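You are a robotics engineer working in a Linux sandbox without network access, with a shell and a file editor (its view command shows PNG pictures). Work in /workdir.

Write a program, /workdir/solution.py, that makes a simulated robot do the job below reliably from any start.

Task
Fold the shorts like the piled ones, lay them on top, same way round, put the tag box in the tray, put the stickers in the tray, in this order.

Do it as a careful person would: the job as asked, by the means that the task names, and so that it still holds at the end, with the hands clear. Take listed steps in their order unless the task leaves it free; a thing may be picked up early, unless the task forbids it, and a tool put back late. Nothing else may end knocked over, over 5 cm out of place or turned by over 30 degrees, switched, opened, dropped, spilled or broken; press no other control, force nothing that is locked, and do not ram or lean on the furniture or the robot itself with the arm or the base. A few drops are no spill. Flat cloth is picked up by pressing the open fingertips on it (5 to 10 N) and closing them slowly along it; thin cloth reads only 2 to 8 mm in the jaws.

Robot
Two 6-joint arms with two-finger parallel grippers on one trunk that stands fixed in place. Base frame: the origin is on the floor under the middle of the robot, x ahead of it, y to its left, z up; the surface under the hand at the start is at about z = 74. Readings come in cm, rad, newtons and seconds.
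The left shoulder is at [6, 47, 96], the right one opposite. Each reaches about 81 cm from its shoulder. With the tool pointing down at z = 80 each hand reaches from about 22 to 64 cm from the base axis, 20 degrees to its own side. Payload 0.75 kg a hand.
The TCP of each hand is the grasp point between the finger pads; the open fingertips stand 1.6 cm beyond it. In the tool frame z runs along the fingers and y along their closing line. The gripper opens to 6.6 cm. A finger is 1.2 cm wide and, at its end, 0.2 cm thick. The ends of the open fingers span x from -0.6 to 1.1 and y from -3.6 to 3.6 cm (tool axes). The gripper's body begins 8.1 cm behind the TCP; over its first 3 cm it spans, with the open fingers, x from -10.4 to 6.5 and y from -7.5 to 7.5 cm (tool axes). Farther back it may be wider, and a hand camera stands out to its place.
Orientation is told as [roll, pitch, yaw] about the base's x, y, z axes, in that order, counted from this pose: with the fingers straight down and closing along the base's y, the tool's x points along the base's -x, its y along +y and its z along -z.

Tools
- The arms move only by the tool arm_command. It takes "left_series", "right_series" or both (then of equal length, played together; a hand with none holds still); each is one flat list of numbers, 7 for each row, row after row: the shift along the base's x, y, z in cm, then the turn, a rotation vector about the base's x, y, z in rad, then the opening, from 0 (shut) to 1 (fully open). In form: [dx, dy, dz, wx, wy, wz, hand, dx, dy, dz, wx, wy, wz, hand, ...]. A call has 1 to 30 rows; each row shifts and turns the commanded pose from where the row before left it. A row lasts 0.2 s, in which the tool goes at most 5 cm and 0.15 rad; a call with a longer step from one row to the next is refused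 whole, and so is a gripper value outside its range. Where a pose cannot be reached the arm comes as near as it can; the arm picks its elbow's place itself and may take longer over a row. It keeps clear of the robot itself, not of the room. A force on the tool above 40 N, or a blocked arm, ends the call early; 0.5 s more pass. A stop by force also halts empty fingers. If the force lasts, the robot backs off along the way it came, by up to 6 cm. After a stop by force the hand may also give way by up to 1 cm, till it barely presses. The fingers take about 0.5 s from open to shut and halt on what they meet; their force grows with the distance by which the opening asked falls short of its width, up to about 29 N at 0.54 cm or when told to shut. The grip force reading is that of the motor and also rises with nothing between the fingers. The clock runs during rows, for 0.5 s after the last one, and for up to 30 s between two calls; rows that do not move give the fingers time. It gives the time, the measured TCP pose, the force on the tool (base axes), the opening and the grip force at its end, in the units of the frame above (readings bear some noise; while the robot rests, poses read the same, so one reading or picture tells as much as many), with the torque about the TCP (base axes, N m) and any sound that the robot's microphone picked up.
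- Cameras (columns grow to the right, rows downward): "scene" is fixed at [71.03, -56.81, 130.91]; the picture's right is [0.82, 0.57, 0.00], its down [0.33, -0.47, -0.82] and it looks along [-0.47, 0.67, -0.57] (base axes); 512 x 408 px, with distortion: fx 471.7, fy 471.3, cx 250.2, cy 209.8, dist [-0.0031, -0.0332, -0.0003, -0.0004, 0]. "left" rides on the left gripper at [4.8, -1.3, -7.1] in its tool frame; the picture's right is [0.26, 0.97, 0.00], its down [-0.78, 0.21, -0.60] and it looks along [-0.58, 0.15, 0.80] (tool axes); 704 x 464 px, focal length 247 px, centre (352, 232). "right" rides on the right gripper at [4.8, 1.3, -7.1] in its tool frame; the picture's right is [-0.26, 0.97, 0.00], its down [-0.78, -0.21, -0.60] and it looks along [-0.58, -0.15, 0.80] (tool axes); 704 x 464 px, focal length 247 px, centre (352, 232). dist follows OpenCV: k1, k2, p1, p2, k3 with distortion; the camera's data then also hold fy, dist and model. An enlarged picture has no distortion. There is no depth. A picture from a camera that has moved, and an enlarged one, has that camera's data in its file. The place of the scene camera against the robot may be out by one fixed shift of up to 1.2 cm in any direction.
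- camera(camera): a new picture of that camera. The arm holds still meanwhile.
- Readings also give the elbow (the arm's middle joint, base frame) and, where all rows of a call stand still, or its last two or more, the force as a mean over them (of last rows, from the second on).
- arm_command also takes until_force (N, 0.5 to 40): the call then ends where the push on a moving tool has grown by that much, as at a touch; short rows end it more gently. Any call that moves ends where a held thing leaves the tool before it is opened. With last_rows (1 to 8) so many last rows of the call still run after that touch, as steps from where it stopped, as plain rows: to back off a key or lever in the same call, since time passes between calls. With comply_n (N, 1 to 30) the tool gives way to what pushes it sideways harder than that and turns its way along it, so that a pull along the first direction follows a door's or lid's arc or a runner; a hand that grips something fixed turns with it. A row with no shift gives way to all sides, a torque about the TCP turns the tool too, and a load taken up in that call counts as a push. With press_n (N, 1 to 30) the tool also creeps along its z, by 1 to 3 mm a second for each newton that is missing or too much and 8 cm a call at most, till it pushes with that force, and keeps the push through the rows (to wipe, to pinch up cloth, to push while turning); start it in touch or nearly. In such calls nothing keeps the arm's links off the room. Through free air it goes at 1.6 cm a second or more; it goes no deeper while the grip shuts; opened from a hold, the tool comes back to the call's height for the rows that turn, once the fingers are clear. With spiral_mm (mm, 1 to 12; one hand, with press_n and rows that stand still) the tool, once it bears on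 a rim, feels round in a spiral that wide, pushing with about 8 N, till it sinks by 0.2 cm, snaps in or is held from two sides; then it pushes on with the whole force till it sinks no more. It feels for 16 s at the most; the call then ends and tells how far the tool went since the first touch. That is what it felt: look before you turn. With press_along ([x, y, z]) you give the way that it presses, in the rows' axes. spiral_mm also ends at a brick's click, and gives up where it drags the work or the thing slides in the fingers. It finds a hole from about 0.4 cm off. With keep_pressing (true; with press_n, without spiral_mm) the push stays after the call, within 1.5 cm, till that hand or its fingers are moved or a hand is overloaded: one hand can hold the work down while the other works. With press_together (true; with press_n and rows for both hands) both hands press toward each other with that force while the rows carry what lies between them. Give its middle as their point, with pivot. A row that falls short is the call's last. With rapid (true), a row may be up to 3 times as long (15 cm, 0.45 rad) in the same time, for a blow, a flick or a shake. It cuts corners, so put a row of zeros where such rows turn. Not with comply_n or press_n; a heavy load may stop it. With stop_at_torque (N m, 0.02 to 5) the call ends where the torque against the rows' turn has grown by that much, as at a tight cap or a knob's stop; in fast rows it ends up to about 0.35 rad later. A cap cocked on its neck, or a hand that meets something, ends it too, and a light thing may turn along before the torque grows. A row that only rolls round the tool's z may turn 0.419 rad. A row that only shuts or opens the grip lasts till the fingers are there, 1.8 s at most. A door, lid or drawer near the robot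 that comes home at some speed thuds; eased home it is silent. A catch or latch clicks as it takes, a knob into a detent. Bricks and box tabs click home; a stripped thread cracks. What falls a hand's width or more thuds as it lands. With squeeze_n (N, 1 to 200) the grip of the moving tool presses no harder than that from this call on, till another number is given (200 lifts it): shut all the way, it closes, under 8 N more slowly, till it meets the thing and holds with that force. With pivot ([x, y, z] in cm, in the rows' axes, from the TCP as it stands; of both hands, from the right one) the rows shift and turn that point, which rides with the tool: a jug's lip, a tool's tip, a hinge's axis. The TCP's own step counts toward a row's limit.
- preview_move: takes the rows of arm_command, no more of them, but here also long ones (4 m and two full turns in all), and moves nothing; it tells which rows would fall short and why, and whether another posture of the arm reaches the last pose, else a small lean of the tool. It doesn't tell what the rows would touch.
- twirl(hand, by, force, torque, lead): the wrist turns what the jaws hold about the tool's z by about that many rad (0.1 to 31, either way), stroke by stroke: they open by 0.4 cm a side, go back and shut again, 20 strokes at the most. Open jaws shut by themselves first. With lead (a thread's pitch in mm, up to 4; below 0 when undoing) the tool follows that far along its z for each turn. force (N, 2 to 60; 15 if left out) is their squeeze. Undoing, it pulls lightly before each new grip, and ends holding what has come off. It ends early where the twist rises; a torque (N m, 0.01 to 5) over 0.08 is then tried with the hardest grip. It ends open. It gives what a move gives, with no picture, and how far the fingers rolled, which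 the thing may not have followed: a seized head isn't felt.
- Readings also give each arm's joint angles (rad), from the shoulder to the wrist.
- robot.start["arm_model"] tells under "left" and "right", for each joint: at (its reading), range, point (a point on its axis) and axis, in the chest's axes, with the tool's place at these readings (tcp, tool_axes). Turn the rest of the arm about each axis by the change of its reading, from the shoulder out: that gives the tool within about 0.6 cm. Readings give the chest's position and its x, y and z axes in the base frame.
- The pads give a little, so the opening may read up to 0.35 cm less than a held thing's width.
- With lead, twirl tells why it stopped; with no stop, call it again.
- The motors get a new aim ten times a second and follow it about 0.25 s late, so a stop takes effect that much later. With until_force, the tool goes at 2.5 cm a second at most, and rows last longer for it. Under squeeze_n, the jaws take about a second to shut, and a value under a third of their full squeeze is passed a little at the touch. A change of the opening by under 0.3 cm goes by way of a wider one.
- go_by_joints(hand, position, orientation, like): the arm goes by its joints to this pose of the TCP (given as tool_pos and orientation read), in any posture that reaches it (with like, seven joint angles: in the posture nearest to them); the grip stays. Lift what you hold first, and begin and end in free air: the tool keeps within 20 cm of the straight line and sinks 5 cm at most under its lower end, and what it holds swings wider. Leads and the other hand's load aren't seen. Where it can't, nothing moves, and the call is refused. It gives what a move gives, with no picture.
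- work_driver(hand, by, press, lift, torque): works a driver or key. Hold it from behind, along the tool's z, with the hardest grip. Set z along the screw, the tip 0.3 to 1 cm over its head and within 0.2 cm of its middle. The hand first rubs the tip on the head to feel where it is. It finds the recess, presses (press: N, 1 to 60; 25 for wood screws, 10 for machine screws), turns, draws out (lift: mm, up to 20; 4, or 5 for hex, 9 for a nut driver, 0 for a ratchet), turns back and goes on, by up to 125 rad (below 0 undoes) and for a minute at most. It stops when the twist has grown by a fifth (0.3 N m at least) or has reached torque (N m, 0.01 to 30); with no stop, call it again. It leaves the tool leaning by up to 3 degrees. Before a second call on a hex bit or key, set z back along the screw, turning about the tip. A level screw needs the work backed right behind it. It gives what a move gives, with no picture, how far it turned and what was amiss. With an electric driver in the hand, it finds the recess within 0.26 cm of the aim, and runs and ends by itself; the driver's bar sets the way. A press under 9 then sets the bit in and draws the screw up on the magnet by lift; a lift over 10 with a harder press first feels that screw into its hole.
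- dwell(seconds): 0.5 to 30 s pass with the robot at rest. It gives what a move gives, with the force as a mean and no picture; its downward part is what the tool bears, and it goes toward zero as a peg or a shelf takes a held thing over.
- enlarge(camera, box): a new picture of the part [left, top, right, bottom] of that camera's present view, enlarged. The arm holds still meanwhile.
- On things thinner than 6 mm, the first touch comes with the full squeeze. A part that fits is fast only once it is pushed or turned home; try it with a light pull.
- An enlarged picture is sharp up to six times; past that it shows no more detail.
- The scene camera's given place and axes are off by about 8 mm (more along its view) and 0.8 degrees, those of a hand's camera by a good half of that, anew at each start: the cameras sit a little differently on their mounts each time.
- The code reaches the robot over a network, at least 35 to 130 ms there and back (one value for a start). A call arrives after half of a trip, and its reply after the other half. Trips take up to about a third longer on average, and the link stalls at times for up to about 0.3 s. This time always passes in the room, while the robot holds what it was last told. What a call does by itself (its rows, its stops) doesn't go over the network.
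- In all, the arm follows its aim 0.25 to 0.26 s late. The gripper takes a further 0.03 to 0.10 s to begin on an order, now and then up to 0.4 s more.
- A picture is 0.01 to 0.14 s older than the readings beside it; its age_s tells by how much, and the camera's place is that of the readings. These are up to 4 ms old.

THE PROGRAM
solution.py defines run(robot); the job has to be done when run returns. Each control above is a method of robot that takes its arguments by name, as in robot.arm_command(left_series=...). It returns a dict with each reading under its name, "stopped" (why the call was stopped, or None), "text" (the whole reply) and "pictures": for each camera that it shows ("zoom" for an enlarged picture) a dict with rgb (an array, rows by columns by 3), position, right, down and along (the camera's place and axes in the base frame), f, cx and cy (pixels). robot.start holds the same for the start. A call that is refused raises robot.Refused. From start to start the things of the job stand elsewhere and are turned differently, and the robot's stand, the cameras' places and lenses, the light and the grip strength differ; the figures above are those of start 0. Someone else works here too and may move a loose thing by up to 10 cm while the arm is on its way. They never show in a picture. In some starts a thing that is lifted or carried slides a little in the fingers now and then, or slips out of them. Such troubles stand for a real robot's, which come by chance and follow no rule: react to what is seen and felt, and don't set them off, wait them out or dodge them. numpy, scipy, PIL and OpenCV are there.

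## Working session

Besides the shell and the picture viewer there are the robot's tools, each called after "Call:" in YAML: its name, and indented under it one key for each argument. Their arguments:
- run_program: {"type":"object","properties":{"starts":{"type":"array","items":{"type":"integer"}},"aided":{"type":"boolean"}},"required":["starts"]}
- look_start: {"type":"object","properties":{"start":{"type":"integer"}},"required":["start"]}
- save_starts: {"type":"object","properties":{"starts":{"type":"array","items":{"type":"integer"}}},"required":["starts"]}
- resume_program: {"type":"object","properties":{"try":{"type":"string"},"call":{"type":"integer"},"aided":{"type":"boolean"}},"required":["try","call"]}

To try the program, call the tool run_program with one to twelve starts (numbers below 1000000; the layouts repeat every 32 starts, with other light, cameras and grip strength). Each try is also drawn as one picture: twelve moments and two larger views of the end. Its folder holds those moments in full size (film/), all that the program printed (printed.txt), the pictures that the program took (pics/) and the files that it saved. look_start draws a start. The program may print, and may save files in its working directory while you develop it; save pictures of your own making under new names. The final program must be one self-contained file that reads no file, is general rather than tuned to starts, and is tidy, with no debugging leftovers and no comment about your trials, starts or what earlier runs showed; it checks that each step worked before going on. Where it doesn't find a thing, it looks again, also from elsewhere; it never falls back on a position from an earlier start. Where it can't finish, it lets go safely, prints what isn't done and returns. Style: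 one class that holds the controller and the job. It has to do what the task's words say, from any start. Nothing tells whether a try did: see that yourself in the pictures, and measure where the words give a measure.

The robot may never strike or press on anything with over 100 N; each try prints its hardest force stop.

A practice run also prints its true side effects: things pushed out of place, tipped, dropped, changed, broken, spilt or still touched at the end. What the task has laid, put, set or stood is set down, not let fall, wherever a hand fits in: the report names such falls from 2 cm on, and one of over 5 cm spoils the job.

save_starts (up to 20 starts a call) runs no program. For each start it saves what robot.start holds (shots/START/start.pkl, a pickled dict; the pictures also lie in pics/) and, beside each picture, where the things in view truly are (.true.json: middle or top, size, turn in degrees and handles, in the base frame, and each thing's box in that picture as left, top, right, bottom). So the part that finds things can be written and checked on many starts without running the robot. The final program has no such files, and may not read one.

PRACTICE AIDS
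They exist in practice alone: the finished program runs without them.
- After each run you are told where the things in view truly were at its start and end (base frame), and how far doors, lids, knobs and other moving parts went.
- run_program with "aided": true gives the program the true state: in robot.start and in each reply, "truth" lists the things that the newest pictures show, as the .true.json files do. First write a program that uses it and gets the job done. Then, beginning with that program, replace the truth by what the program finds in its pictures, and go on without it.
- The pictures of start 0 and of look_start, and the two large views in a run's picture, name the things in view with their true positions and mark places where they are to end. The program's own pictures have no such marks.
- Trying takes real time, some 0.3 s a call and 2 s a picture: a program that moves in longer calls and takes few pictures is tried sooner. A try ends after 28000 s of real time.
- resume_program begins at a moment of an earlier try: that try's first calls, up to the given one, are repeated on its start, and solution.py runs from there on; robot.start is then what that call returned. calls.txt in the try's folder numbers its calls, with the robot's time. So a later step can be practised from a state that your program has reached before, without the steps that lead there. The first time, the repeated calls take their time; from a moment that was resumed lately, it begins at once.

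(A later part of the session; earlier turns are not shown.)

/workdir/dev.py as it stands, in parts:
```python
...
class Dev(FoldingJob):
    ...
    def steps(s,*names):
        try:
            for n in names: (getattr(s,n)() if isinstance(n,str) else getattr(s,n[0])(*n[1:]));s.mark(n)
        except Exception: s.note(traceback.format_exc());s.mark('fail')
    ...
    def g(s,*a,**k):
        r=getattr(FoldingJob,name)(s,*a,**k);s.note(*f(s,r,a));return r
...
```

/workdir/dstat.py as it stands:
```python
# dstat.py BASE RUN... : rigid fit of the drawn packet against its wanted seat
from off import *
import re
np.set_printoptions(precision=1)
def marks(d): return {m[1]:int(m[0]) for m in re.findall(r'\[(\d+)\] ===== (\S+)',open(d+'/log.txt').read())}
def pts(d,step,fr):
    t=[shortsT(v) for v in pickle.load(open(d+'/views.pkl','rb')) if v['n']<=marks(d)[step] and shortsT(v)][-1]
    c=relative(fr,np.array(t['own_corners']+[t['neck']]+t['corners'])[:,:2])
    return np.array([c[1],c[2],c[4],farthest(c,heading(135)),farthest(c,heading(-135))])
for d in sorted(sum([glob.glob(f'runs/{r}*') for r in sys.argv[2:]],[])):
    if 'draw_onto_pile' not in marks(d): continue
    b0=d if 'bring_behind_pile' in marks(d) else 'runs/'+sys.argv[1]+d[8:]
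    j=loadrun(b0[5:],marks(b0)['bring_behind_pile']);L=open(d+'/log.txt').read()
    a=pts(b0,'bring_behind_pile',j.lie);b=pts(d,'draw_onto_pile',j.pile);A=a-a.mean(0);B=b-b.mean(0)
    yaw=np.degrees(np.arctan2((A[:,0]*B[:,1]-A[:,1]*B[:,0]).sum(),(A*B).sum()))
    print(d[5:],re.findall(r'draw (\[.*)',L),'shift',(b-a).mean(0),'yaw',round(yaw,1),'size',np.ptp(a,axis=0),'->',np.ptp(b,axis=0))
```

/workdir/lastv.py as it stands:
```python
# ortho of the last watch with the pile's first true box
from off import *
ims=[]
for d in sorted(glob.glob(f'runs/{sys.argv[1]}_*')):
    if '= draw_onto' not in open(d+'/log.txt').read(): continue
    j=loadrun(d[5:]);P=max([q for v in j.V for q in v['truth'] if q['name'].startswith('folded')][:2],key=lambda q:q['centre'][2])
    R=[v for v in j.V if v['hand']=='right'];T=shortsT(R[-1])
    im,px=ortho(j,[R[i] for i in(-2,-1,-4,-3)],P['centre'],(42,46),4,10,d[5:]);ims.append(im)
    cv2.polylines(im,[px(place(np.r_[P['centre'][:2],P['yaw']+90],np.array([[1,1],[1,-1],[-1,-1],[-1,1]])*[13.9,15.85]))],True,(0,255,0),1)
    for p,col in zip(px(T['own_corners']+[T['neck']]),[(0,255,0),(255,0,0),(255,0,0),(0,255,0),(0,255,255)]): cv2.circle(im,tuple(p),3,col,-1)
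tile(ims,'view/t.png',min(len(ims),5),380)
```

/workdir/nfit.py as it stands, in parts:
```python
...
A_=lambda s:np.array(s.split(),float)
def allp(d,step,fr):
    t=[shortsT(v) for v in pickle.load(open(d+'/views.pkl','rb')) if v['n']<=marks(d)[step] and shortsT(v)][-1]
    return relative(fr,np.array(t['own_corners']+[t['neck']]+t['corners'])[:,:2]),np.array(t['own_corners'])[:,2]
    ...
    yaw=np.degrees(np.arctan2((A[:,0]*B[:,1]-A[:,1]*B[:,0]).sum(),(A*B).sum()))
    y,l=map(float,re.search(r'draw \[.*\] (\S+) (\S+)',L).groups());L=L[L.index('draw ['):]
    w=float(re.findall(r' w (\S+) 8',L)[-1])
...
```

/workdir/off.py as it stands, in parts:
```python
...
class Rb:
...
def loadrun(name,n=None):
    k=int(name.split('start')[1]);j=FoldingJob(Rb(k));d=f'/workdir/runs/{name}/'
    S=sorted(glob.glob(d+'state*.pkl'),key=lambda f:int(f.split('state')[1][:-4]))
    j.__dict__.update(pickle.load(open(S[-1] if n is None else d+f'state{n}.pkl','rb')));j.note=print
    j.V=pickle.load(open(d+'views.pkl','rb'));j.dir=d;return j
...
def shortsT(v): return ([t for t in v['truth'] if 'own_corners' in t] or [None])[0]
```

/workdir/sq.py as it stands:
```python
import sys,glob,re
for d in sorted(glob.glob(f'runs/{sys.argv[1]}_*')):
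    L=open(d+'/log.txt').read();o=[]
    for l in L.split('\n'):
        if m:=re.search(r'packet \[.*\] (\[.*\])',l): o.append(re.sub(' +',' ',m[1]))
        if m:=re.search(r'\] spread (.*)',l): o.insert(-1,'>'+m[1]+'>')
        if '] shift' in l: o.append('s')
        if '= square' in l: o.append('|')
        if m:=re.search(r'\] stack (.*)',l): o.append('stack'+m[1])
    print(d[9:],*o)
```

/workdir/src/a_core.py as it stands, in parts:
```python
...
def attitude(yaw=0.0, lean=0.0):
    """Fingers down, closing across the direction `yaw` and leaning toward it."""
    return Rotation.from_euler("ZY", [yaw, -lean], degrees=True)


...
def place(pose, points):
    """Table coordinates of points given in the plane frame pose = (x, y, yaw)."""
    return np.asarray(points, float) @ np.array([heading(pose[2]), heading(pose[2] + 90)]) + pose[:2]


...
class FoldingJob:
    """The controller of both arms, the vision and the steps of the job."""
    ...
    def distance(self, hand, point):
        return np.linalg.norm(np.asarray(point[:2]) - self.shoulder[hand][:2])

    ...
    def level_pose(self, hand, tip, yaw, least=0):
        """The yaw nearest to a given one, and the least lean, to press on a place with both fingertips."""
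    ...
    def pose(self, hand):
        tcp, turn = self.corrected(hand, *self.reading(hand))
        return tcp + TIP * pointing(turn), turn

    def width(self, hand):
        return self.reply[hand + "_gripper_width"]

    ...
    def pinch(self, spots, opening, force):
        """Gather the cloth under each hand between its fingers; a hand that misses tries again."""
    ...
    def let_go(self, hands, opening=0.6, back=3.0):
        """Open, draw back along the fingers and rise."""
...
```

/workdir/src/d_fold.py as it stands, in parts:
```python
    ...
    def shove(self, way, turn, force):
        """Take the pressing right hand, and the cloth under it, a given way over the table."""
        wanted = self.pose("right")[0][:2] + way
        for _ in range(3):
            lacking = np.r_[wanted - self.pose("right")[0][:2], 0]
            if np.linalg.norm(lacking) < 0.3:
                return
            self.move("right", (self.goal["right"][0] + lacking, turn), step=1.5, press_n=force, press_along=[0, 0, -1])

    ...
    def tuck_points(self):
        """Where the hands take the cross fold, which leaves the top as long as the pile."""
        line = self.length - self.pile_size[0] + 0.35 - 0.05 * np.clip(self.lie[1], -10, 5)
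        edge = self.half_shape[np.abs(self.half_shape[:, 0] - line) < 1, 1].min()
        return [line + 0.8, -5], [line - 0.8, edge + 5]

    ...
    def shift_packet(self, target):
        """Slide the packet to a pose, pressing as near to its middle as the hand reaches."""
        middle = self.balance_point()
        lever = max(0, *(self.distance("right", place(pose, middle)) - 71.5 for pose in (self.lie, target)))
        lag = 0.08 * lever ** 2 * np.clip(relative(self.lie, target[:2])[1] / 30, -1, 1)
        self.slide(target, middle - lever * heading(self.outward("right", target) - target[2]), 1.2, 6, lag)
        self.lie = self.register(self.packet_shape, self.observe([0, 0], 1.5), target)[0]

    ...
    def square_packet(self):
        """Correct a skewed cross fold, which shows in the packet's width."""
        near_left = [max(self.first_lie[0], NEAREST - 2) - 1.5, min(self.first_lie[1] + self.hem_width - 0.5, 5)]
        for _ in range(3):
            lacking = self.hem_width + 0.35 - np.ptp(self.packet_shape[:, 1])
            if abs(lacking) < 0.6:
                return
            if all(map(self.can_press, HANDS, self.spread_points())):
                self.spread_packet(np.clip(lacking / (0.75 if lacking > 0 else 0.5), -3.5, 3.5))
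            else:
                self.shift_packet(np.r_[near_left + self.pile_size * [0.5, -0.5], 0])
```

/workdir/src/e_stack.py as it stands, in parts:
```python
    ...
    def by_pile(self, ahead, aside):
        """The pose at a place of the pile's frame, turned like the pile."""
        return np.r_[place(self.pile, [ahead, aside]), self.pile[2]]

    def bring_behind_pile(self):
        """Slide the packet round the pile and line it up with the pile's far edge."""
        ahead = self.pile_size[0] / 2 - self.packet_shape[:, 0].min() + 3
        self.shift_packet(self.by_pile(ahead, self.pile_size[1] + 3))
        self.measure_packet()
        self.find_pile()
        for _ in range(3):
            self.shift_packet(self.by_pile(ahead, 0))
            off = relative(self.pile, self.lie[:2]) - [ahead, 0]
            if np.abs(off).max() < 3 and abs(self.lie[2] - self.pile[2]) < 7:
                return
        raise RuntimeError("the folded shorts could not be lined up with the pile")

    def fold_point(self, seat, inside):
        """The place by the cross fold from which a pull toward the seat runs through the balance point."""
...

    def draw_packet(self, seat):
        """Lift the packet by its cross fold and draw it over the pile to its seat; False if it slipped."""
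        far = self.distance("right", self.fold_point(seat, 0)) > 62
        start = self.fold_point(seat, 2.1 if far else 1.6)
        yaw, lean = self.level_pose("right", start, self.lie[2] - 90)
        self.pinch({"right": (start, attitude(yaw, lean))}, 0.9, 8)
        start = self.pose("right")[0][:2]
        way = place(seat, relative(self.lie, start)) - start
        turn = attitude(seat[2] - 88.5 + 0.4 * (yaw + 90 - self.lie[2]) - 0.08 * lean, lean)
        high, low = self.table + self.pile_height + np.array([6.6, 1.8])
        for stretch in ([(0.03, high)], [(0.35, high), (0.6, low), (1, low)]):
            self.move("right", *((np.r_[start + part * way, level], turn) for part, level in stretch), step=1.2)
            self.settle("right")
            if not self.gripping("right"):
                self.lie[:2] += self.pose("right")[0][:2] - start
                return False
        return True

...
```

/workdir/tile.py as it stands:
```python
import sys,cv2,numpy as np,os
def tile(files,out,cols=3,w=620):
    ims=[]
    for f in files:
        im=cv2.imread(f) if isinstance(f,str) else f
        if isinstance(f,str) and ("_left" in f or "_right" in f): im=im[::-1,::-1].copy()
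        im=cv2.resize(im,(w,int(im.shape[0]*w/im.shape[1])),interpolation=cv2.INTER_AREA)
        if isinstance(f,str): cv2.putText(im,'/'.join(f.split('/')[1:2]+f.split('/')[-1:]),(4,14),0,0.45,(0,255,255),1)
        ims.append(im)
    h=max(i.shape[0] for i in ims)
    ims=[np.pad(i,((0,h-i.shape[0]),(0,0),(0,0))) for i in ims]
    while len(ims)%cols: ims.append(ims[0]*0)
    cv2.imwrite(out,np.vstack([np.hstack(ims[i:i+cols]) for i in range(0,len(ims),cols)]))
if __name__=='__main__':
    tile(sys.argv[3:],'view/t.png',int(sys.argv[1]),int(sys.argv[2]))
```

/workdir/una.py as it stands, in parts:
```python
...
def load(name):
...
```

View /workdir/view/t.png

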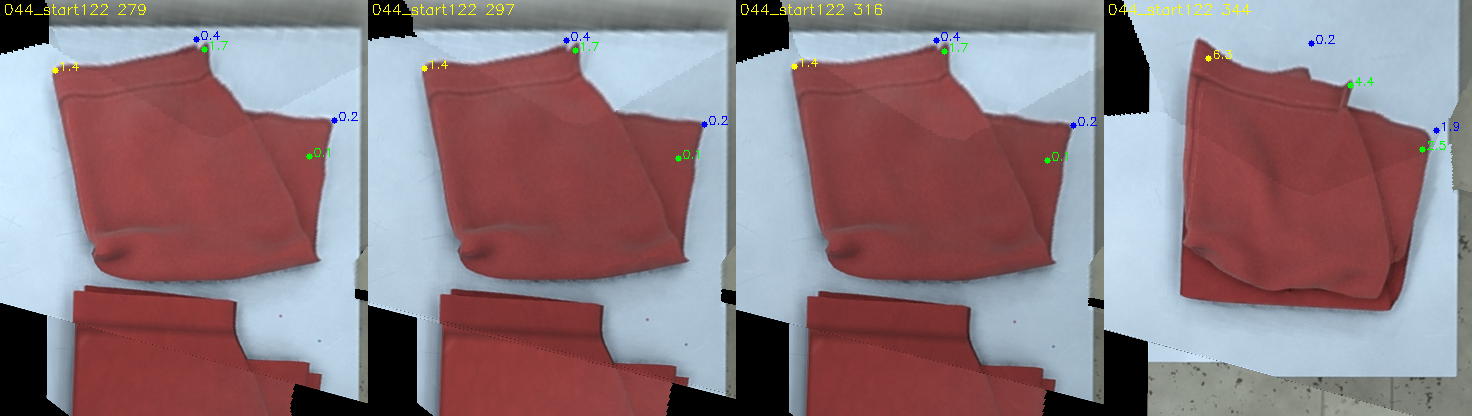

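```bash
cd /workdir && cat > hz.py <<'E'
exec(open('dstat.py').read().split('for d in sorted')[0])
R={}
for d in sorted(sum([glob.glob(f'runs/{r}*') for r in sys.argv[1:]],[])):
    M=marks(d);V=pickle.load(open(d+'/views.pkl','rb'));P=pickle.load(open(d+f"/state{max(M.values())}.pkl",'rb'))['P']
    z=[[shortsT(v) for v in V if v['n']<=M[s] and shortsT(v)][-1]['top_z']-b if s in M else np.nan for s,b in(('tuck_legs',74),('square_packet',74),('bring_behind_pile',74),('draw_onto_pile',77.2))]
    R.setdefault((d[5:8],P.get('skew')),[]).append(z)
for k,v in R.items(): print(k);print(np.array(v).T)
E
python3 hz.py 039 043 044
```

```text
('039', None)
[[4.1 3.6 3.4 3.5 3.6 3.8 3.6 4.3 4.2 4.1 3.6 3.7]
 [nan nan nan nan nan nan nan nan nan nan nan nan]
 [4.1 3.7 3.2 3.  3.7 3.6 3.6 4.  4.  3.9 3.4 3.7]
 [3.7 3.1 2.9 3.6 2.6 3.  2.9 2.9 2.9 3.3 3.8 3.3]]
('043', 0.5)
[[4.  4.7 4. ]
 [4.  4.7 4. ]
 [4.  4.6 3.7]
 [4.  3.1 3.1]]
('043', -0.5)
[[4.1 4.2 3.1 3.3 3.6 4.  4.1 3.7 3.8]
 [4.1 4.2 3.5 3.5 3.6 4.  4.1 3.7 3.9]
 [3.7 4.2 3.5 3.5 3.6 3.8 3.7 3.6 3.9]
 [3.1 3.4 3.8 2.8 2.9 2.8 3.  2.9 3.1]]
('044', 0.9)
[[4.3 nan nan 4.  4.4 3.9 nan]
 [4.1 nan nan 4.  4.  3.9 nan]
 [3.9 nan nan 3.9 4.1 3.7 nan]
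 [4.2 nan nan 3.9 3.8 4.2 nan]]
('044', 0)
[[4.  3.9 3.9 3.9 3.5]
 [4.  3.9 3.8 3.9 3.5]
 [4.1 3.9 3.6 3.9 3.5]
 [3.4 3.6 2.9 3.7 3.4]]
```

```bash
cd /workdir && python3 - <<'E'
s=open('src/d_fold.py').read()
s=s.replace("[line + 0.8, -5], [line - 0.8, edge + 5]","[line, -5], [line, edge + 5]").replace("self.hem_width + 0.35 - np.ptp","self.hem_width - np.ptp").replace("abs(lacking) < 0.6","lacking < 0.3")
s=s.replace("np.clip(lacking / (0.75 if lacking > 0 else 0.5), -3.5, 3.5)","min(lacking + 0.7, 3)")
s=s.replace('"""Correct a skewed cross fold, which shows in the packet\'s width."""','"""Draw legs that lie turned inward out again, till the packet is as wide as half the shorts."""')
open('src/d_fold.py','w').write(s)
s=open('src/e_stack.py').read()
s=s.replace('''        for _ in range(3):
            self.shift_packet(self.by_pile(ahead, 0))''','''        for askew in (7, 9, 12):
            self.shift_packet(self.by_pile(ahead, 0))''').replace("self.pile[2]) < 7:","self.pile[2]) < askew:")
a=s.index('    def draw_packet');b=s.index('        start = self.pose("right")[0][:2]\n')
s=s[:a]+'''    def grip_fold(self, seat, layers=0.5):
        """Pinch the cross fold, nearer to its edge if not all layers come between the fingers; gives yaw and lean."""
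        inside = 2.1 if self.distance("right", self.fold_point(seat, 0)) > 62 else 1.6
        for nearer in (0, 0.6):
            start = self.fold_point(seat, inside - nearer)
            yaw, lean = self.level_pose("right", start, self.lie[2] - 90)
            self.pinch({"right": (start, attitude(yaw, lean))}, 0.9, 8)
            if nearer or self.width("right") > layers:
                return yaw, lean
            self.let_go(["right"], 0.9)

    def draw_packet(self, seat):
        """Lift the packet by its cross fold and draw it over the pile to its seat; False if it slipped."""
        yaw, lean = self.grip_fold(seat)
'''+s[b:]
open('src/e_stack.py','w').write(s)
E
cat > x3.py <<'E'
class Again(Dev):
    def grip_fold(s,seat): return super().grip_fold(seat,s.P['layers'])
def run(robot):
    j=Again(robot);j.P=dict(layers=3 if int(robot.start['pictures']['scene']['position'][0]*100)%2 else 0.5)
    j.steps('survey','fold_waist','fold_leg','tuck_legs','square_packet','bring_behind_pile','draw_onto_pile','show')
E
python3 mk2.py x3.py; sed -n '/def grip_fold/,/def lay_on/p' src/e_stack.py | tail -18
```

```text
undefined: set()
            self.let_go(["right"], 0.9)

    def draw_packet(self, seat):
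        """Lift the packet by its cross fold and draw it over the pile to its seat; False if it slipped."""
        yaw, lean = self.grip_fold(seat)
        start = self.pose("right")[0][:2]
        way = place(seat, relative(self.lie, start)) - start
        turn = attitude(seat[2] - 88.5 + 0.4 * (yaw + 90 - self.lie[2]) - 0.08 * lean, lean)
        high, low = self.table + self.pile_height + np.array([6.6, 1.8])
        for stretch in ([(0.03, high)], [(0.35, high), (0.6, low), (1, low)]):
            self.move("right", *((np.r_[start + part * way, level], turn) for part, level in stretch), step=1.2)
            self.settle("right")
            if not self.gripping("right"):
                self.lie[:2] += self.pose("right")[0][:2] - start
                return False
        return True

    def lay_on_pile(self):
```

Call:
run_program:
  starts: [122,33,35,63,57,38,39,43,45,49,50,54]
  aided: true

```text
start 122: the program ran to its end; ended at 400 s after 254 calls; force stops 0; side effects: none; picture: runs/045_start122/film.png
truly, at the start (base frame, cm): red shorts middle [48.8, -38.0, 74.3], its own corners (two of the hem, then the upper outer ends) [[25.0, -6.3, 74.6], [25.0, -69.7, 74.6], [73.0, -57.8, 74.7], [72.9, -18.5, 75.1]], the middle of its top edge [73.0, -38.0, 74.2], 100% lying open; tag box middle [34.4, 12.5, 75.4], turned 113.0 degrees; order tray top [48.0, 6.0, 74.4], turned -90.0 degrees; stickers middle [32.5, 2.0, 75.3], turned 33.0 degrees; tray middle [48.0, 6.0, 76.0], turned -90.0 degrees
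truly, at the end (base frame, cm): red shorts middle [42.0, -85.0, 78.1], its own corners (two of the hem, then the upper outer ends) [[48.1, -101.4, 77.3], [50.8, -101.7, 78.3], [56.8, -90.5, 77.7], [54.7, -91.7, 79.0]], the middle of its top edge [56.6, -73.4, 79.6], 30% lying open; tag box middle [34.4, 12.5, 75.4], turned 113.0 degrees; order tray top [48.0, 6.0, 74.4], turned -90.0 degrees; stickers middle [32.5, 2.0, 75.3], turned 33.0 degrees

start 33: the program ran to its end; ended at 417 s after 286 calls; force stops 0; side effects: none; picture: runs/045_start33/film.png
truly, at the start (base frame, cm): red shorts middle [53.8, -28.0, 74.3], its own corners (two of the hem, then the upper outer ends) [[30.0, 3.7, 74.6], [30.0, -59.7, 74.6], [78.0, -47.8, 74.7], [77.9, -8.5, 75.1]], the middle of its top edge [78.0, -28.0, 74.2], 100% lying open; tag box middle [31.6, 14.6, 75.4], turned 27.0 degrees; order tray top [53.0, 16.0, 74.4], turned -90.0 degrees; stickers middle [40.9, 11.5, 75.3], turned 91.0 degrees; tray middle [53.0, 16.0, 76.0], turned -90.0 degrees
truly, at the end (base frame, cm): red shorts middle [81.8, -74.6, 74.9], its own corners (two of the hem, then the upper outer ends) [[87.2, -89.3, 74.1], [93.3, -90.9, 74.2], [98.5, -77.7, 74.7], [97.1, -75.3, 76.1]], the middle of its top edge [93.8, -58.7, 74.2], 32% lying open; tag box middle [31.6, 14.6, 75.4], turned 27.0 degrees; order tray top [53.0, 16.0, 74.4], turned -90.0 degrees; stickers middle [40.9, 11.5, 75.3], turned 91.0 degrees; folded red shorts middle [52.1, -78.7, 76.4], turned -90.0 degrees; folded red shorts middle [51.3, -79.9, 74.8], turned -93.0 degrees

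start 35: the program ran to its end; ended at 484 s after 306 calls; force stops 0; side effects: none; picture: runs/045_start35/film.png
truly, at the start (base frame, cm): red shorts middle [48.8, -23.0, 74.3], its own corners (two of the hem, then the upper outer ends) [[25.0, 8.7, 74.6], [25.0, -54.7, 74.6], [73.0, -42.8, 74.7], [72.9, -3.5, 75.1]], the middle of its top edge [73.0, -23.0, 74.2], 100% lying open; tag box middle [27.0, 23.7, 75.4], turned -5.0 degrees; order tray top [48.0, 21.0, 74.4], turned -90.0 degrees; stickers middle [26.7, 16.0, 75.3], turned -93.0 degrees; tray middle [48.0, 21.0, 76.0], turned -90.0 degrees
truly, at the end (base frame, cm): red shorts middle [39.0, -70.1, 78.1], its own corners (two of the hem, then the upper outer ends) [[45.4, -87.1, 78.2], [46.5, -87.7, 78.6], [54.3, -76.0, 77.5], [52.3, -76.2, 78.7]], the middle of its top edge [54.4, -57.0, 78.4], 31% lying open; tag box middle [27.0, 23.7, 75.4], turned -5.0 degrees; order tray top [48.0, 21.0, 74.4], turned -90.0 degrees; stickers middle [26.7, 16.0, 75.3], turned -93.0 degrees; tray middle [48.0, 21.0, 76.0], turned -90.0 degrees

start 63: the program ran to its end; ended at 463 s after 295 calls; force stops 0; side effects: none; picture: runs/045_start63/film.png
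truly, at the start (base frame, cm): red shorts middle [48.8, -28.0, 74.3], its own corners (two of the hem, then the upper outer ends) [[25.0, 3.7, 74.6], [25.0, -59.7, 74.6], [73.0, -47.8, 74.7], [72.9, -8.5, 75.1]], the middle of its top edge [73.0, -28.0, 74.2], 100% lying open; tag box middle [32.7, 23.2, 75.4], turned -11.0 degrees; order tray top [48.0, 16.0, 74.4], turned -90.0 degrees; stickers middle [33.3, 13.8, 75.3], turned -49.0 degrees; tray middle [48.0, 16.0, 76.0], turned -90.0 degrees
truly, at the end (base frame, cm): red shorts middle [40.9, -74.9, 78.1], its own corners (two of the hem, then the upper outer ends) [[48.0, -89.5, 77.3], [49.3, -92.1, 76.4], [56.4, -81.6, 77.7], [53.9, -80.1, 78.7]], the middle of its top edge [56.4, -62.2, 77.7], 32% lying open; tag box middle [32.7, 23.2, 75.4], turned -11.0 degrees; order tray top [48.0, 16.0, 74.4], turned -90.0 degrees; stickers middle [33.3, 13.8, 75.3], turned -49.0 degrees; tray middle [48.0, 16.0, 76.0], turned -90.0 degrees

start 57: the program ran to its end; ended at 396 s after 261 calls; force stops 0; side effects: none; picture: runs/045_start57/film.png
truly, at the start (base frame, cm): red shorts middle [53.8, -28.0, 74.3], its own corners (two of the hem, then the upper outer ends) [[30.0, 3.7, 74.6], [30.0, -59.7, 74.6], [78.0, -47.8, 74.7], [77.9, -8.5, 75.1]], the middle of its top edge [78.0, -28.0, 74.2], 100% lying open; tag box middle [38.6, 24.1, 75.4], turned 49.0 degrees; order tray top [53.0, 16.0, 74.4], turned -90.0 degrees; stickers middle [38.6, 11.6, 75.3], turned -79.0 degrees; tray middle [53.0, 16.0, 76.0], turned -90.0 degrees
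truly, at the end (base frame, cm): red shorts middle [48.5, -74.6, 78.2], its own corners (two of the hem, then the upper outer ends) [[55.7, -88.2, 77.7], [57.9, -91.6, 76.9], [61.8, -81.9, 77.8], [61.0, -81.0, 79.7]], the middle of its top edge [62.9, -62.6, 77.7], 29% lying open; tag box middle [38.6, 24.1, 75.4], turned 49.0 degrees; order tray top [53.0, 16.0, 74.4], turned -90.0 degrees; stickers middle [38.6, 11.6, 75.3], turned -79.0 degrees

start 38: the program ran to its end; ended at 411 s after 276 calls; force stops 0; side effects: none; picture: runs/045_start38/film.png
truly, at the start (base frame, cm): red shorts middle [48.8, -28.0, 74.3], its own corners (two of the hem, then the upper outer ends) [[25.0, 3.7, 74.6], [25.0, -59.7, 74.6], [73.0, -47.8, 74.7], [72.9, -8.5, 75.1]], the middle of its top edge [73.0, -28.0, 74.2], 100% lying open; tag box middle [28.0, 17.7, 75.4], turned -173.0 degrees; order tray top [48.0, 16.0, 74.4], turned -90.0 degrees; stickers middle [27.2, 8.2, 75.3], turned 4.0 degrees; tray middle [48.0, 16.0, 76.0], turned -90.0 degrees
truly, at the end (base frame, cm): red shorts middle [39.6, -77.7, 78.1], its own corners (two of the hem, then the upper outer ends) [[46.4, -95.3, 77.5], [48.0, -94.8, 78.1], [55.1, -83.4, 77.6], [53.3, -82.8, 79.0]], the middle of its top edge [54.3, -64.0, 78.5], 31% lying open; tag box middle [28.0, 17.7, 75.4], turned -173.0 degrees; order tray top [48.0, 16.0, 74.4], turned -90.0 degrees; stickers middle [27.2, 8.2, 75.3], turned 4.0 degrees

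start 39: the program ran to its end; ended at 424 s after 285 calls; force stops 0; side effects: none; picture: runs/045_start39/film.png
truly, at the start (base frame, cm): red shorts middle [48.8, -23.0, 74.3], its own corners (two of the hem, then the upper outer ends) [[25.0, 8.7, 74.6], [25.0, -54.7, 74.6], [73.0, -42.8, 74.7], [72.9, -3.5, 75.1]], the middle of its top edge [73.0, -23.0, 74.2], 100% lying open; tag box middle [32.1, 35.7, 75.4], turned -62.0 degrees; order tray top [48.0, 21.0, 74.4], turned -90.0 degrees; stickers middle [34.9, 18.6, 75.3], turned 98.0 degrees; tray middle [48.0, 21.0, 76.0], turned -90.0 degrees
truly, at the end (base frame, cm): red shorts middle [40.3, -71.5, 78.1], its own corners (two of the hem, then the upper outer ends) [[49.0, -87.8, 77.8], [49.6, -88.6, 78.3], [55.8, -76.6, 77.8], [53.8, -76.0, 78.9]], the middle of its top edge [54.2, -57.1, 78.2], 31% lying open; tag box middle [32.1, 35.7, 75.4], turned -62.0 degrees; order tray top [48.0, 21.0, 74.4], turned -90.0 degrees; stickers middle [34.9, 18.6, 75.3], turned 98.0 degrees; tray middle [48.0, 21.0, 76.0], turned -90.0 degrees

start 43: the program ran to its end; ended at 427 s after 281 calls; force stops 0; side effects: none; picture: runs/045_start43/film.png
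truly, at the start (base frame, cm): red shorts middle [48.8, -23.0, 74.3], its own corners (two of the hem, then the upper outer ends) [[25.0, 8.7, 74.6], [25.0, -54.7, 74.6], [73.0, -42.8, 74.7], [72.9, -3.5, 75.1]], the middle of its top edge [73.0, -23.0, 74.2], 100% lying open; tag box middle [35.8, 35.1, 75.4], turned 178.0 degrees; order tray top [48.0, 21.0, 74.4], turned -90.0 degrees; stickers middle [32.1, 22.2, 75.3], turned -131.0 degrees; tray middle [48.0, 21.0, 76.0], turned -90.0 degrees
truly, at the end (base frame, cm): red shorts middle [37.3, -71.9, 78.1], its own corners (two of the hem, then the upper outer ends) [[45.1, -88.9, 77.4], [45.4, -89.3, 78.2], [52.2, -77.5, 77.6], [50.5, -77.4, 79.2]], the middle of its top edge [51.8, -58.3, 78.8], 30% lying open; tag box middle [35.8, 35.1, 75.4], turned 178.0 degrees; order tray top [48.0, 21.0, 74.4], turned -90.0 degrees; stickers middle [32.1, 22.2, 75.3], turned -131.0 degrees; tray middle [48.0, 21.0, 76.0], turned -90.0 degrees

start 45: the program ran to its end; ended at 428 s after 285 calls; force stops 0; side effects: none; picture: runs/045_start45/film.png
truly, at the start (base frame, cm): red shorts middle [48.8, -28.0, 74.3], its own corners (two of the hem, then the upper outer ends) [[25.0, 3.7, 74.6], [25.0, -59.7, 74.6], [73.0, -47.8, 74.7], [72.9, -8.5, 75.1]], the middle of its top edge [73.0, -28.0, 74.2], 100% lying open; tag box middle [25.2, 8.7, 75.4], turned 3.0 degrees; order tray top [48.0, 16.0, 74.4], turned -90.0 degrees; stickers middle [34.9, 13.4, 75.3], turned 163.0 degrees; tray middle [48.0, 16.0, 76.0], turned -90.0 degrees
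truly, at the end (base frame, cm): red shorts middle [37.2, -77.5, 78.1], its own corners (two of the hem, then the upper outer ends) [[43.7, -95.1, 77.3], [45.7, -95.1, 78.2], [50.4, -84.8, 77.6], [49.9, -83.3, 79.4]], the middle of its top edge [52.3, -65.3, 77.9], 30% lying open; tag box middle [25.2, 8.7, 75.4], turned 3.0 degrees; order tray top [48.0, 16.0, 74.4], turned -90.0 degrees; stickers middle [34.9, 13.4, 75.3], turned 163.0 degrees

start 49: the program ran to its end; ended at 473 s after 300 calls; force stops 0; side effects: none; picture: runs/045_start49/film.png
truly, at the start (base frame, cm): red shorts middle [48.8, -33.0, 74.3], its own corners (two of the hem, then the upper outer ends) [[25.0, -1.3, 74.6], [25.0, -64.7, 74.6], [73.0, -52.8, 74.7], [72.9, -13.5, 75.1]], the middle of its top edge [73.0, -33.0, 74.2], 100% lying open; tag box middle [32.5, 17.0, 75.4], turned -133.0 degrees; order tray top [48.0, 11.0, 74.4], turned -90.0 degrees; stickers middle [35.4, 4.8, 75.3], turned 6.0 degrees; tray middle [48.0, 11.0, 76.0], turned -90.0 degrees
truly, at the end (base frame, cm): red shorts middle [48.7, -81.2, 78.0], its own corners (two of the hem, then the upper outer ends) [[55.4, -95.4, 76.3], [57.8, -97.7, 75.8], [64.7, -86.2, 74.5], [59.1, -89.7, 79.1]], the middle of its top edge [63.5, -71.5, 79.0], 31% lying open; tag box middle [32.5, 17.0, 75.4], turned -133.0 degrees; order tray top [48.0, 11.0, 74.4], turned -90.0 degrees; stickers middle [35.4, 4.8, 75.3], turned 6.0 degrees

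start 50: the program ran to its end; ended at 423 s after 280 calls; force stops 0; side effects: none; picture: runs/045_start50/film.png
truly, at the start (base frame, cm): red shorts middle [48.8, -28.0, 74.3], its own corners (two of the hem, then the upper outer ends) [[25.0, 3.7, 74.6], [25.0, -59.7, 74.6], [73.0, -47.8, 74.7], [72.9, -8.5, 75.1]], the middle of its top edge [73.0, -28.0, 74.2], 100% lying open; tag box middle [34.5, 8.0, 75.4], turned -19.0 degrees; order tray top [48.0, 16.0, 74.4], turned -90.0 degrees; stickers middle [44.7, 31.4, 75.3], turned -64.0 degrees; tray middle [48.0, 16.0, 76.0], turned -90.0 degrees
truly, at the end (base frame, cm): red shorts middle [37.6, -75.1, 78.1], its own corners (two of the hem, then the upper outer ends) [[44.1, -91.8, 78.2], [45.1, -91.9, 78.2], [53.5, -80.4, 77.9], [51.1, -80.8, 79.2]], the middle of its top edge [52.7, -61.8, 79.0], 31% lying open; tag box middle [34.5, 8.0, 75.4], turned -19.0 degrees; order tray top [48.0, 16.0, 74.4], turned -90.0 degrees; stickers middle [44.7, 31.4, 75.3], turned -64.0 degrees

start 54: the program ran to its end; ended at 450 s after 295 calls; force stops 0; side effects: none; picture: runs/045_start54/film.png
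truly, at the start (base frame, cm): red shorts middle [43.8, -33.0, 74.3], its own corners (two of the hem, then the upper outer ends) [[20.0, -1.3, 74.6], [20.0, -64.7, 74.6], [68.0, -52.8, 74.7], [67.9, -13.5, 75.1]], the middle of its top edge [68.0, -33.0, 74.2], 100% lying open; tag box middle [27.6, 18.5, 75.4], turned -67.0 degrees; order tray top [43.0, 11.0, 74.4], turned -90.0 degrees; stickers middle [28.9, 4.6, 75.3], turned 87.0 degrees; tray middle [43.0, 11.0, 76.0], turned -90.0 degrees
truly, at the end (base frame, cm): red shorts middle [37.6, -80.0, 78.1], its own corners (two of the hem, then the upper outer ends) [[43.5, -97.4, 77.2], [44.8, -97.3, 78.5], [53.2, -85.4, 77.5], [50.7, -86.8, 79.5]], the middle of its top edge [53.0, -68.0, 79.1], 31% lying open; tag box middle [27.6, 18.5, 75.4], turned -67.0 degrees; order tray top [43.0, 11.0, 74.4], turned -90.0 degrees; stickers middle [28.9, 4.6, 75.3], turned 87.0 degrees
```

```bash
cd /workdir && python3 sq.py 045; python3 rep.py 045 | grep -v STOP | sed 's/hem.*OUT far.left.near.right//; s/ A .*//' | tr -d '\n' | sed 's/start/\nstart/g'; echo; python3 lastv.py 045; for k in 33 49; do sed -n '/pile again/,$p' runs/045_start$k/log.txt | grep -E "shift|draw|pile|T \[|w 0\.[1-9]| 8 $" | cut -c1-125|head -22; done
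```

```text
start122 [28.5 31.2] | s [28.6 31.3] s stack[-0.9  0.9  1.7 -1. ]
start33 [27.2 30.4] >2.04> [27.2 31.5] | s [27.5 31.1] s s s
start35 [27.5 29.9] >2.33> [27.9 32. ] | s [27.8 31.7] s stack[-0.3  0.4  0.8  1. ]
start38 [27.6 30.7] >1.63> [27.8 31.9] | s [27.7 31.6] s stack[-0.1  0.   0.5  1. ]
start39 [27.6 30.5] >1.86> [27.9 32. ] | s [27.6 31.3] s stack[-0.3  0.1  0.8  1. ]
start43 [27.3 30.3] >2.18> [27.5 32.3] | s [27.4 31.9] s stack[-0.1  0.4  0.4  0.5]
start45 [27.2 30.2] >2.15> [27.5 31.7] | s [27.5 31.4] s stack[0.2 0.3 0.8 1. ]
start49 [27.5 30.9] >1.31> [27.6 31.6] | s [27.4 31.2] s stack[ 3.3  0.8  0.7 -0.2]
start50 [28.3 29.6] >2.76> [28.6 31.9] | s [28.5 31.6] s stack[0.1 0.1 1.2 0.2]
start54 [27.9 30.4] >2.01> [28.2 31.6] | s [28. 31.3] s stack[ 0.7 -0.1  0.6  0.6]
start57 [27.3 32.5] | s [27.8 31.9] s stack[-0.5  0.8  1.8 -0.6]
start63 [28.3 31. ] >1.28> [28.3 32.2] | s [28.5 32.2] s stack[0.7 0.2 0.6 0.2]

start122 {layers:3}     [-1.1 0.6 1. -2.8] h 3.2 0.3
start33 {layers:3}    !     raise RuntimeError("the folded shorts could not be lined up with the pile")    ! RuntimeError: the folded shorts could not be lined up with the pile
start35 {layers:3}     [-0.3 -0.2 -0.5 -0.6] h 2.5 0.31
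start38 {layers:0.5}     [0. -0.9 0.5 0.3] h 2.5 0.31
start39 {layers:0.5}     [-0.5 -0.2 -0.4 -0.4] h 3.0 0.31
start43 {layers:0.5}     [-0.2 0.1 -1.1 -0.7] h 3.0 0.3
start45 {layers:0.5}     [0. 0.4 0.2 -0.2] h 3.1 0.3
start49 {layers:3}     [2.9 0.8 -0.3 -1.2] h 2.6 0.31
start50 {layers:0.5}     [0.1 -0.3 0.8 -1.2] h 2.9 0.31
start54 {layers:3}     [0.8 -0.2 0.1 -0.7] h 3.0 0.31
start57 {layers:3}     [-1.3 1. -0.4 -1.1] h 3.5 0.29
start63 {layers:3}     [0.7 -0.7 -1.5 -1. ] h 3.6 0.32
[232] pile again [ 51.3 -77.9  -1. ]
[244] T [[86.7, -88.8, 74.1], [92.8, -90.3, 74.2], [98.0, -77.2, 74.7], [96.6, -74.9, 76.1]] [93.1, -58.2, 74.2] 77.8
[250] shift [ 81.4 -78.5  -1. ] got [ 0.7  2.9 13.4]
[262] T [[87.1, -89.1, 74.1], [93.1, -90.6, 74.2], [98.3, -77.5, 74.7], [96.9, -75.2, 76.1]] [93.4, -58.5, 74.2] 77.8
[268] shift [ 81.4 -78.5  -1. ] got [ 1.1  2.6 13.4]
[280] T [[87.2, -89.3, 74.1], [93.3, -90.9, 74.2], [98.5, -77.7, 74.7], [97.1, -75.3, 76.1]] [93.8, -58.7, 74.2] 77.8
[286] shift [ 81.4 -78.5  -1. ] got [ 1.3  2.6 12.9]
  File "solution.py", line 795, in bring_behind_pile
    raise RuntimeError("the folded shorts could not be lined up with the pile")
RuntimeError: the folded shorts could not be lined up with the pile
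[234] pile again [ 46.9 -83.2   3. ]
[247] T [[81.1, -94.7, 74.1], [84.8, -97.2, 74.2], [92.3, -83.9, 74.6], [90.7, -82.4, 76.1]] [89.0, -64.3, 74.6] 77.3
[253] shift [ 77.  -81.6   3. ] got [-0.4  0.1  3.6]
[253] ===== bring_behind_pile 387.1
[253] draw [-11.7   1.9] -69.18 42
[258]   . r tip [ 65.3 -81.   75.9] goal [ 65.  -80.9  75.9] F [-6.6, 2.3, 6.8] w 5.89 8 
[259]   . r tip [ 65.5 -81.   75.7] goal [ 65.  -80.9  75.7] F [-11.8, 4.4, 9.2] w 5.89 8 
[260]   . r tip [ 65.5 -81.1  75.6] goal [ 65.  -80.9  75.6] F [-10.3, 3.6, 11.1] w 5.89 8 
[262]   . r tip [ 66.6 -81.5  75.6] goal [ 66.  -81.2  75.6] F [-9.1, 2.6, 9.3] w 2.01 8 
[263]   . r tip [ 66.7 -81.5  75.6] goal [ 66.  -81.2  75.6] F [2.0, 0.6, 9.9] w 0.71 8 
[264]   . r tip [ 66.7 -81.5  75.6] goal [ 66.  -81.2  75.6] F [2.1, -0.1, 9.9] w 0.71  
[271]   . r tip [ 64.6 -81.1  75.7] goal [ 64.4 -81.   75.7] F [-8.8, 4.3, 7.2] w 5.89 8 
[272]   . r tip [ 64.8 -81.2  75.5] goal [ 64.4 -81.   75.5] F [-11.7, 4.3, 8.9] w 5.89 8 
[273]   . r tip [ 64.9 -81.2  75.6] goal [ 64.4 -81.   75.6] F [-4.4, 1.5, 9.4] w 5.89 8 
[274]   . r tip [ 65.5 -81.   75.5] goal [ 64.4 -81.   75.5] F [-4.2, 2.5, 11.2] w 0.68 8 
[275]   . r tip [ 65.5 -81.   75.5] goal [ 64.4 -81.   75.5] F [-2.7, 1.2, 10.3] w 0.68  
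[276]   . r tip [ 64.9 -80.8  81.8] goal [ 64.6 -81.   83.8] F [-16.3, 5.7, 1.1] w 0.37  
[277]   . r tip [ 64.7 -80.8  82.5] goal [ 64.6 -81.   83.8] F [-7.9, 3.3, -2.3] w 0.37  
[278]   . r tip [ 64.5 -81.   82.6] goal [ 64.6 -81.   83.8] F [21.1, -7.0, -4.7] w 0.37  
[279]   . r tip [ 64.6 -81.   83.3] goal [ 64.6 -81.   83.8] F [8.6, -2.0, -5.7] w 0.37  
[280]   . r tip [ 37.4 -81.9  80.6] goal [ 36.7 -81.9  79. ] F [9.0, -4.0, -5.6] w 0.37  
[281]   . r tip [ 37.1 -82.   80.5] goal [ 36.7 -81.9  79. ] F [2.8, -0.7, 2.2] w 0.37  
```

View /workdir/view/t.png

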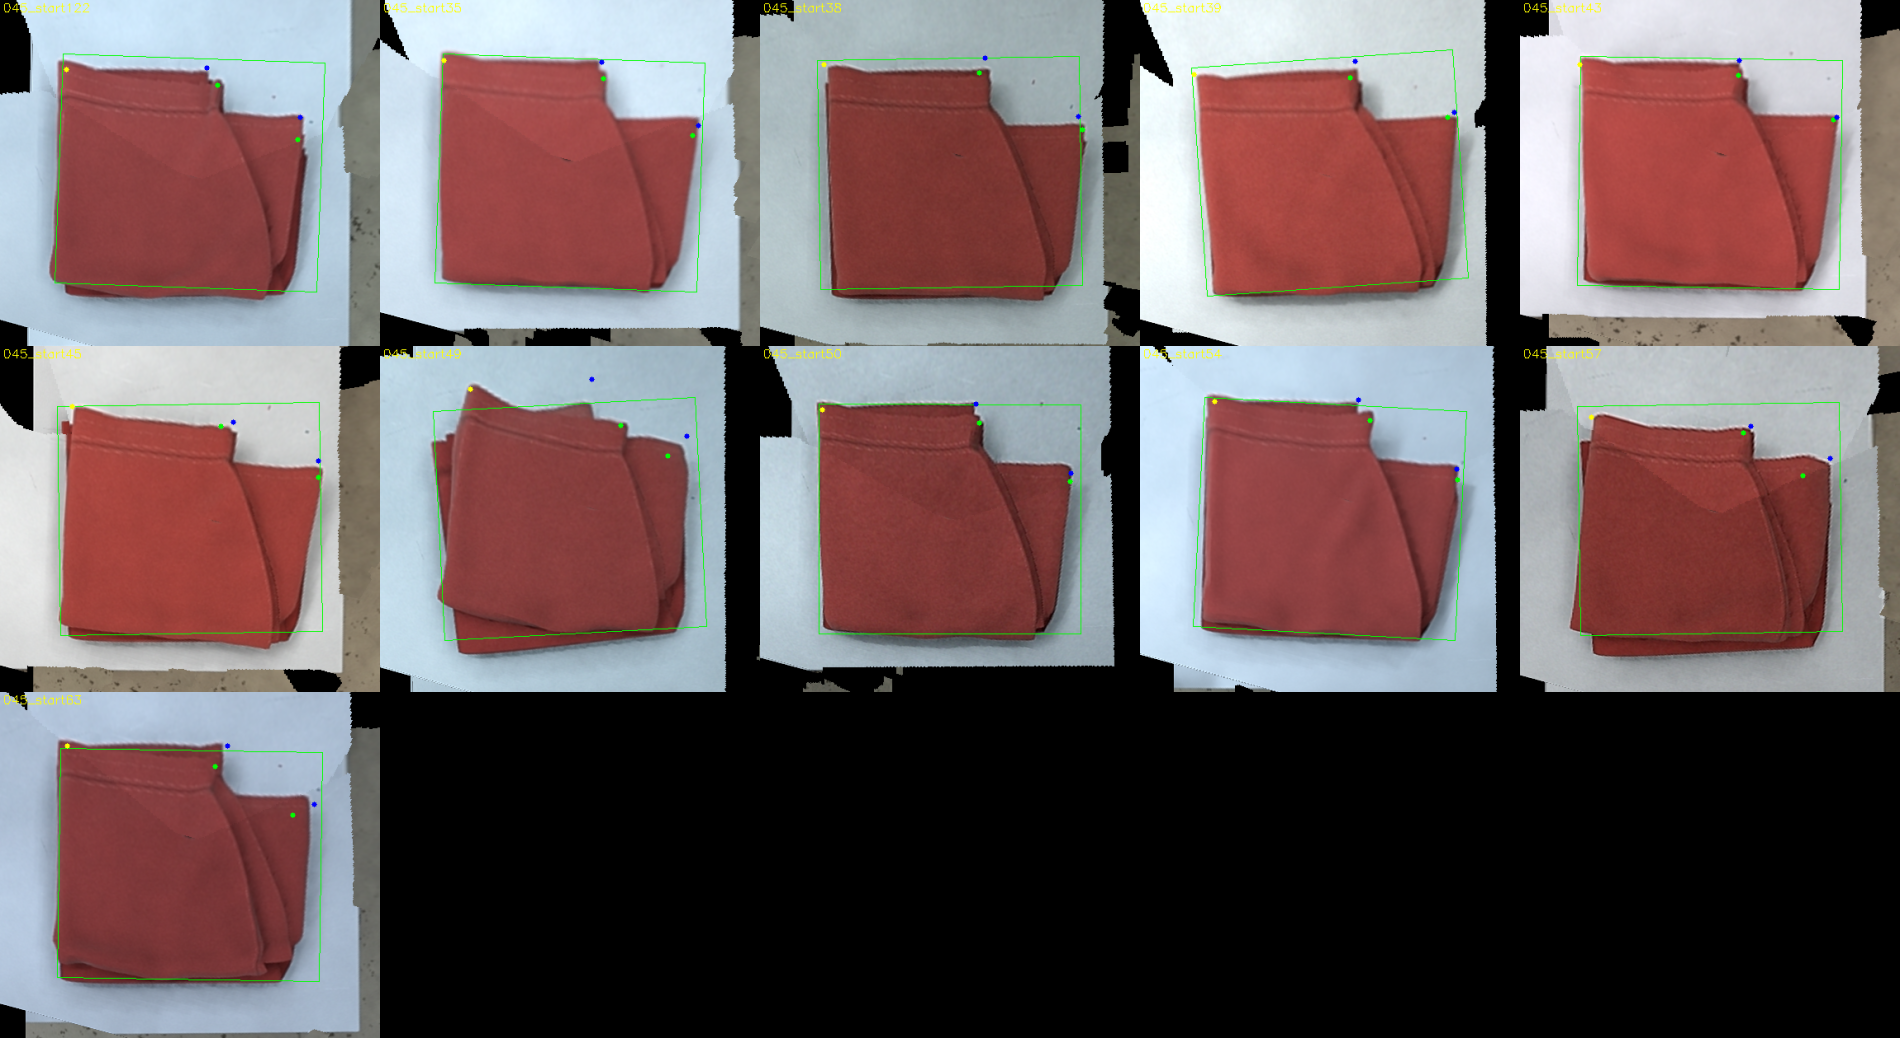

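```bash
cd /workdir && cat > gfit.py <<'E'
exec(open('nfit.py').read().split('rows=[]')[0])
rows=[]
for d in sorted(sum([glob.glob(f'runs/{r}*') for r in sys.argv[2:]],[])):
    if 'draw_onto_pile' not in marks(d) or 'bring_behind_pile' not in marks(d): continue
    j=loadrun(d[5:],marks(d)['bring_behind_pile']);L=open(d+'/log.txt').read()
    y,l=map(float,re.search(r'draw \[.*\] (\S+) (\S+)',L).groups());L=L[L.index('draw ['):]
    R=[(A_(m[0]),A_(m[1]),float(m[2]),m[3]) for m in re.findall(r'r tip \[(.*?)\] goal \[(.*?)\].* w (\S+) (8?)',L)]
    i=max(i for i,r in enumerate(R) if r[3]);g=[r for r in R[:i] if r[2]>5.5][-1]
    (p,_),(q,z)=allp(d,'bring_behind_pile',j.lie),allp(d,'draw_onto_pile',j.pile);D=q[:5]-p[:5]
    rows.append([int(d[5:8]),int(d[14:])%32,y-j.lie[2]+90,l,j.lie[2]-j.pile[2],(g[0]-g[1])[0],(R[i][0]-g[1])[0],R[i][2]*10,R[i+2][2]*10,*(D[3]-D[2]),D[1,0],D[4,0]])
X=np.array(rows);print('run k hyaw lean lieyaw dx_open dx_shut grip lifted Bshift hemdx neckdx')
for r in X[np.argsort(X[:,3])]:
    if r[3]>=int(sys.argv[1]): print(' '.join(f'{v:.0f}' if i<4 else f'{v:.1f}' for i,v in enumerate(r)))
n=X[X[:,3]<30]
if len(n): print('near',n.mean(0),n.std(0),n.min(0),sep='\n')
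E
python3 gfit.py 30 037 038 039 043 044 045; python3 - <<'E'
from off import *
P=pickle.load(open('piles.pkl','rb'));j=FoldingJob(Rb(0));o=[]
for k in range(32):
    p=P[k][0];fr=np.r_[p['centre'][:2],p['yaw']+90];o.append((round(j.distance('right',place(fr,[29,2]))),round(j.distance('right',place(fr,[18.3,2]))),k))
print(sorted(o))
E
grep -n "^23[0-3]\b" runs/045_start33/calls.txt | cut -c1-80
```

```text
run k hyaw lean lieyaw dx_open dx_shut grip lifted Bshift hemdx neckdx
37 23 15 31 0.5 0.9 1.2 9.4 8.8 0.1 -0.2 -0.5 -1.5
43 24 0 32 2.2 0.5 0.9 9.1 8.7 -1.0 -0.7 2.0 -1.4
38 30 -0 35 2.7 0.4 0.6 8.9 7.8 -0.1 -0.2 2.2 -1.2
43 30 3 35 3.7 0.6 1.0 7.1 6.5 -0.6 -0.6 2.6 -1.2
43 19 0 36 2.2 0.6 0.9 8.3 6.5 -2.0 -1.4 1.9 -0.4
37 14 3 36 3.6 0.4 0.8 11.2 7.3 -0.5 -0.6 1.0 -1.2
43 15 15 38 2.7 0.4 0.8 12.4 11.2 -0.9 -1.5 3.9 -1.7
44 15 15 38 3.1 0.6 1.2 8.4 7.6 -0.4 -0.7 3.5 -1.5
43 14 6 38 2.2 0.7 1.2 8.0 6.7 -0.4 -0.6 1.3 -0.8
38 25 25 40 2.2 0.3 0.7 6.4 6.2 -0.3 -0.5 0.9 -0.5
44 29 17 42 1.1 0.6 1.0 8.3 7.6 -0.9 -1.0 1.1 0.3
39 1 38 42 3.5 0.4 0.8 7.4 6.7 -0.3 -0.7 1.3 -0.2
39 15 7 42 5.9 0.7 1.1 8.5 7.9 -0.4 -0.3 1.5 -1.6
45 17 14 42 3.6 0.5 1.1 6.8 3.7 -4.4 -4.9 3.9 3.0
45 26 26 42 2.9 0.4 1.0 7.7 7.0 -0.3 -0.9 2.0 -1.7
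39 25 25 42 2.0 0.3 0.6 7.1 6.4 -1.1 -1.1 3.0 -1.8
39 17 10 42 4.6 0.1 -0.1 8.8 7.7 -1.3 -0.8 3.3 0.9
37 1 36 43 6.2 0.3 0.7 8.3 7.7 -0.0 -0.7 0.6 0.0
39 26 18 43 3.6 0.3 0.4 8.9 7.9 -1.2 -1.0 1.3 -1.4
37 26 18 43 1.7 0.1 0.2 6.7 4.2 -0.4 -0.8 2.7 -0.4
43 1 37 44 4.4 -0.1 0.3 7.0 5.7 -1.8 -2.4 3.5 1.8
44 26 24 45 6.8 0.7 1.3 3.8 3.6 -3.5 -4.2 5.0 2.8
44 25 25 46 2.9 0.6 1.0 8.6 7.8 0.0 -0.3 4.3 -3.0
45 25 24 46 4.3 0.6 1.1 7.0 6.8 0.3 -0.4 1.1 -0.5
43 26 18 47 4.0 0.3 0.6 12.5 6.7 -0.3 -0.9 2.9 -2.1
near
[40.7 11.6  0.7  8.2  1.5  0.7  1.   9.   7.7 -0.6 -0.4  1.  -0.3]
[3.2 8.7 2.6 9.5 0.6 0.2 0.3 1.3 0.8 0.4 0.3 0.9 0.7]
[37.   0.  -0.   0.  -0.2  0.1  0.3  7.2  6.5 -1.6 -1.3 -0.5 -1.8]
[(63, 53, 28), (66, 58, 8), (67, 57, 11), (68, 58, 3), (68, 58, 20), (68, 58, 21), (69, 59, 2), (69, 59, 7), (69, 59, 13), (69, 59, 18), (69, 60, 16), (71, 60, 0), (71, 61, 5), (71, 61, 6), (71, 61, 9), (71, 61, 22), (71, 61, 31), (71, 62, 12), (72, 62, 27), (72, 63, 24), (72, 64, 10), (73, 63, 4), (73, 63, 19), (73, 63, 23), (74, 65, 14), (75, 66, 30), (76, 66, 29), (77, 67, 15), (78, 69, 17), (78, 69, 25), (78, 69, 26), (81, 71, 1)]
230:230 341.0 s camera
231:231 342.2 s arm_command
232:232 342.3 s camera
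233:233 346.4 s arm_command
```

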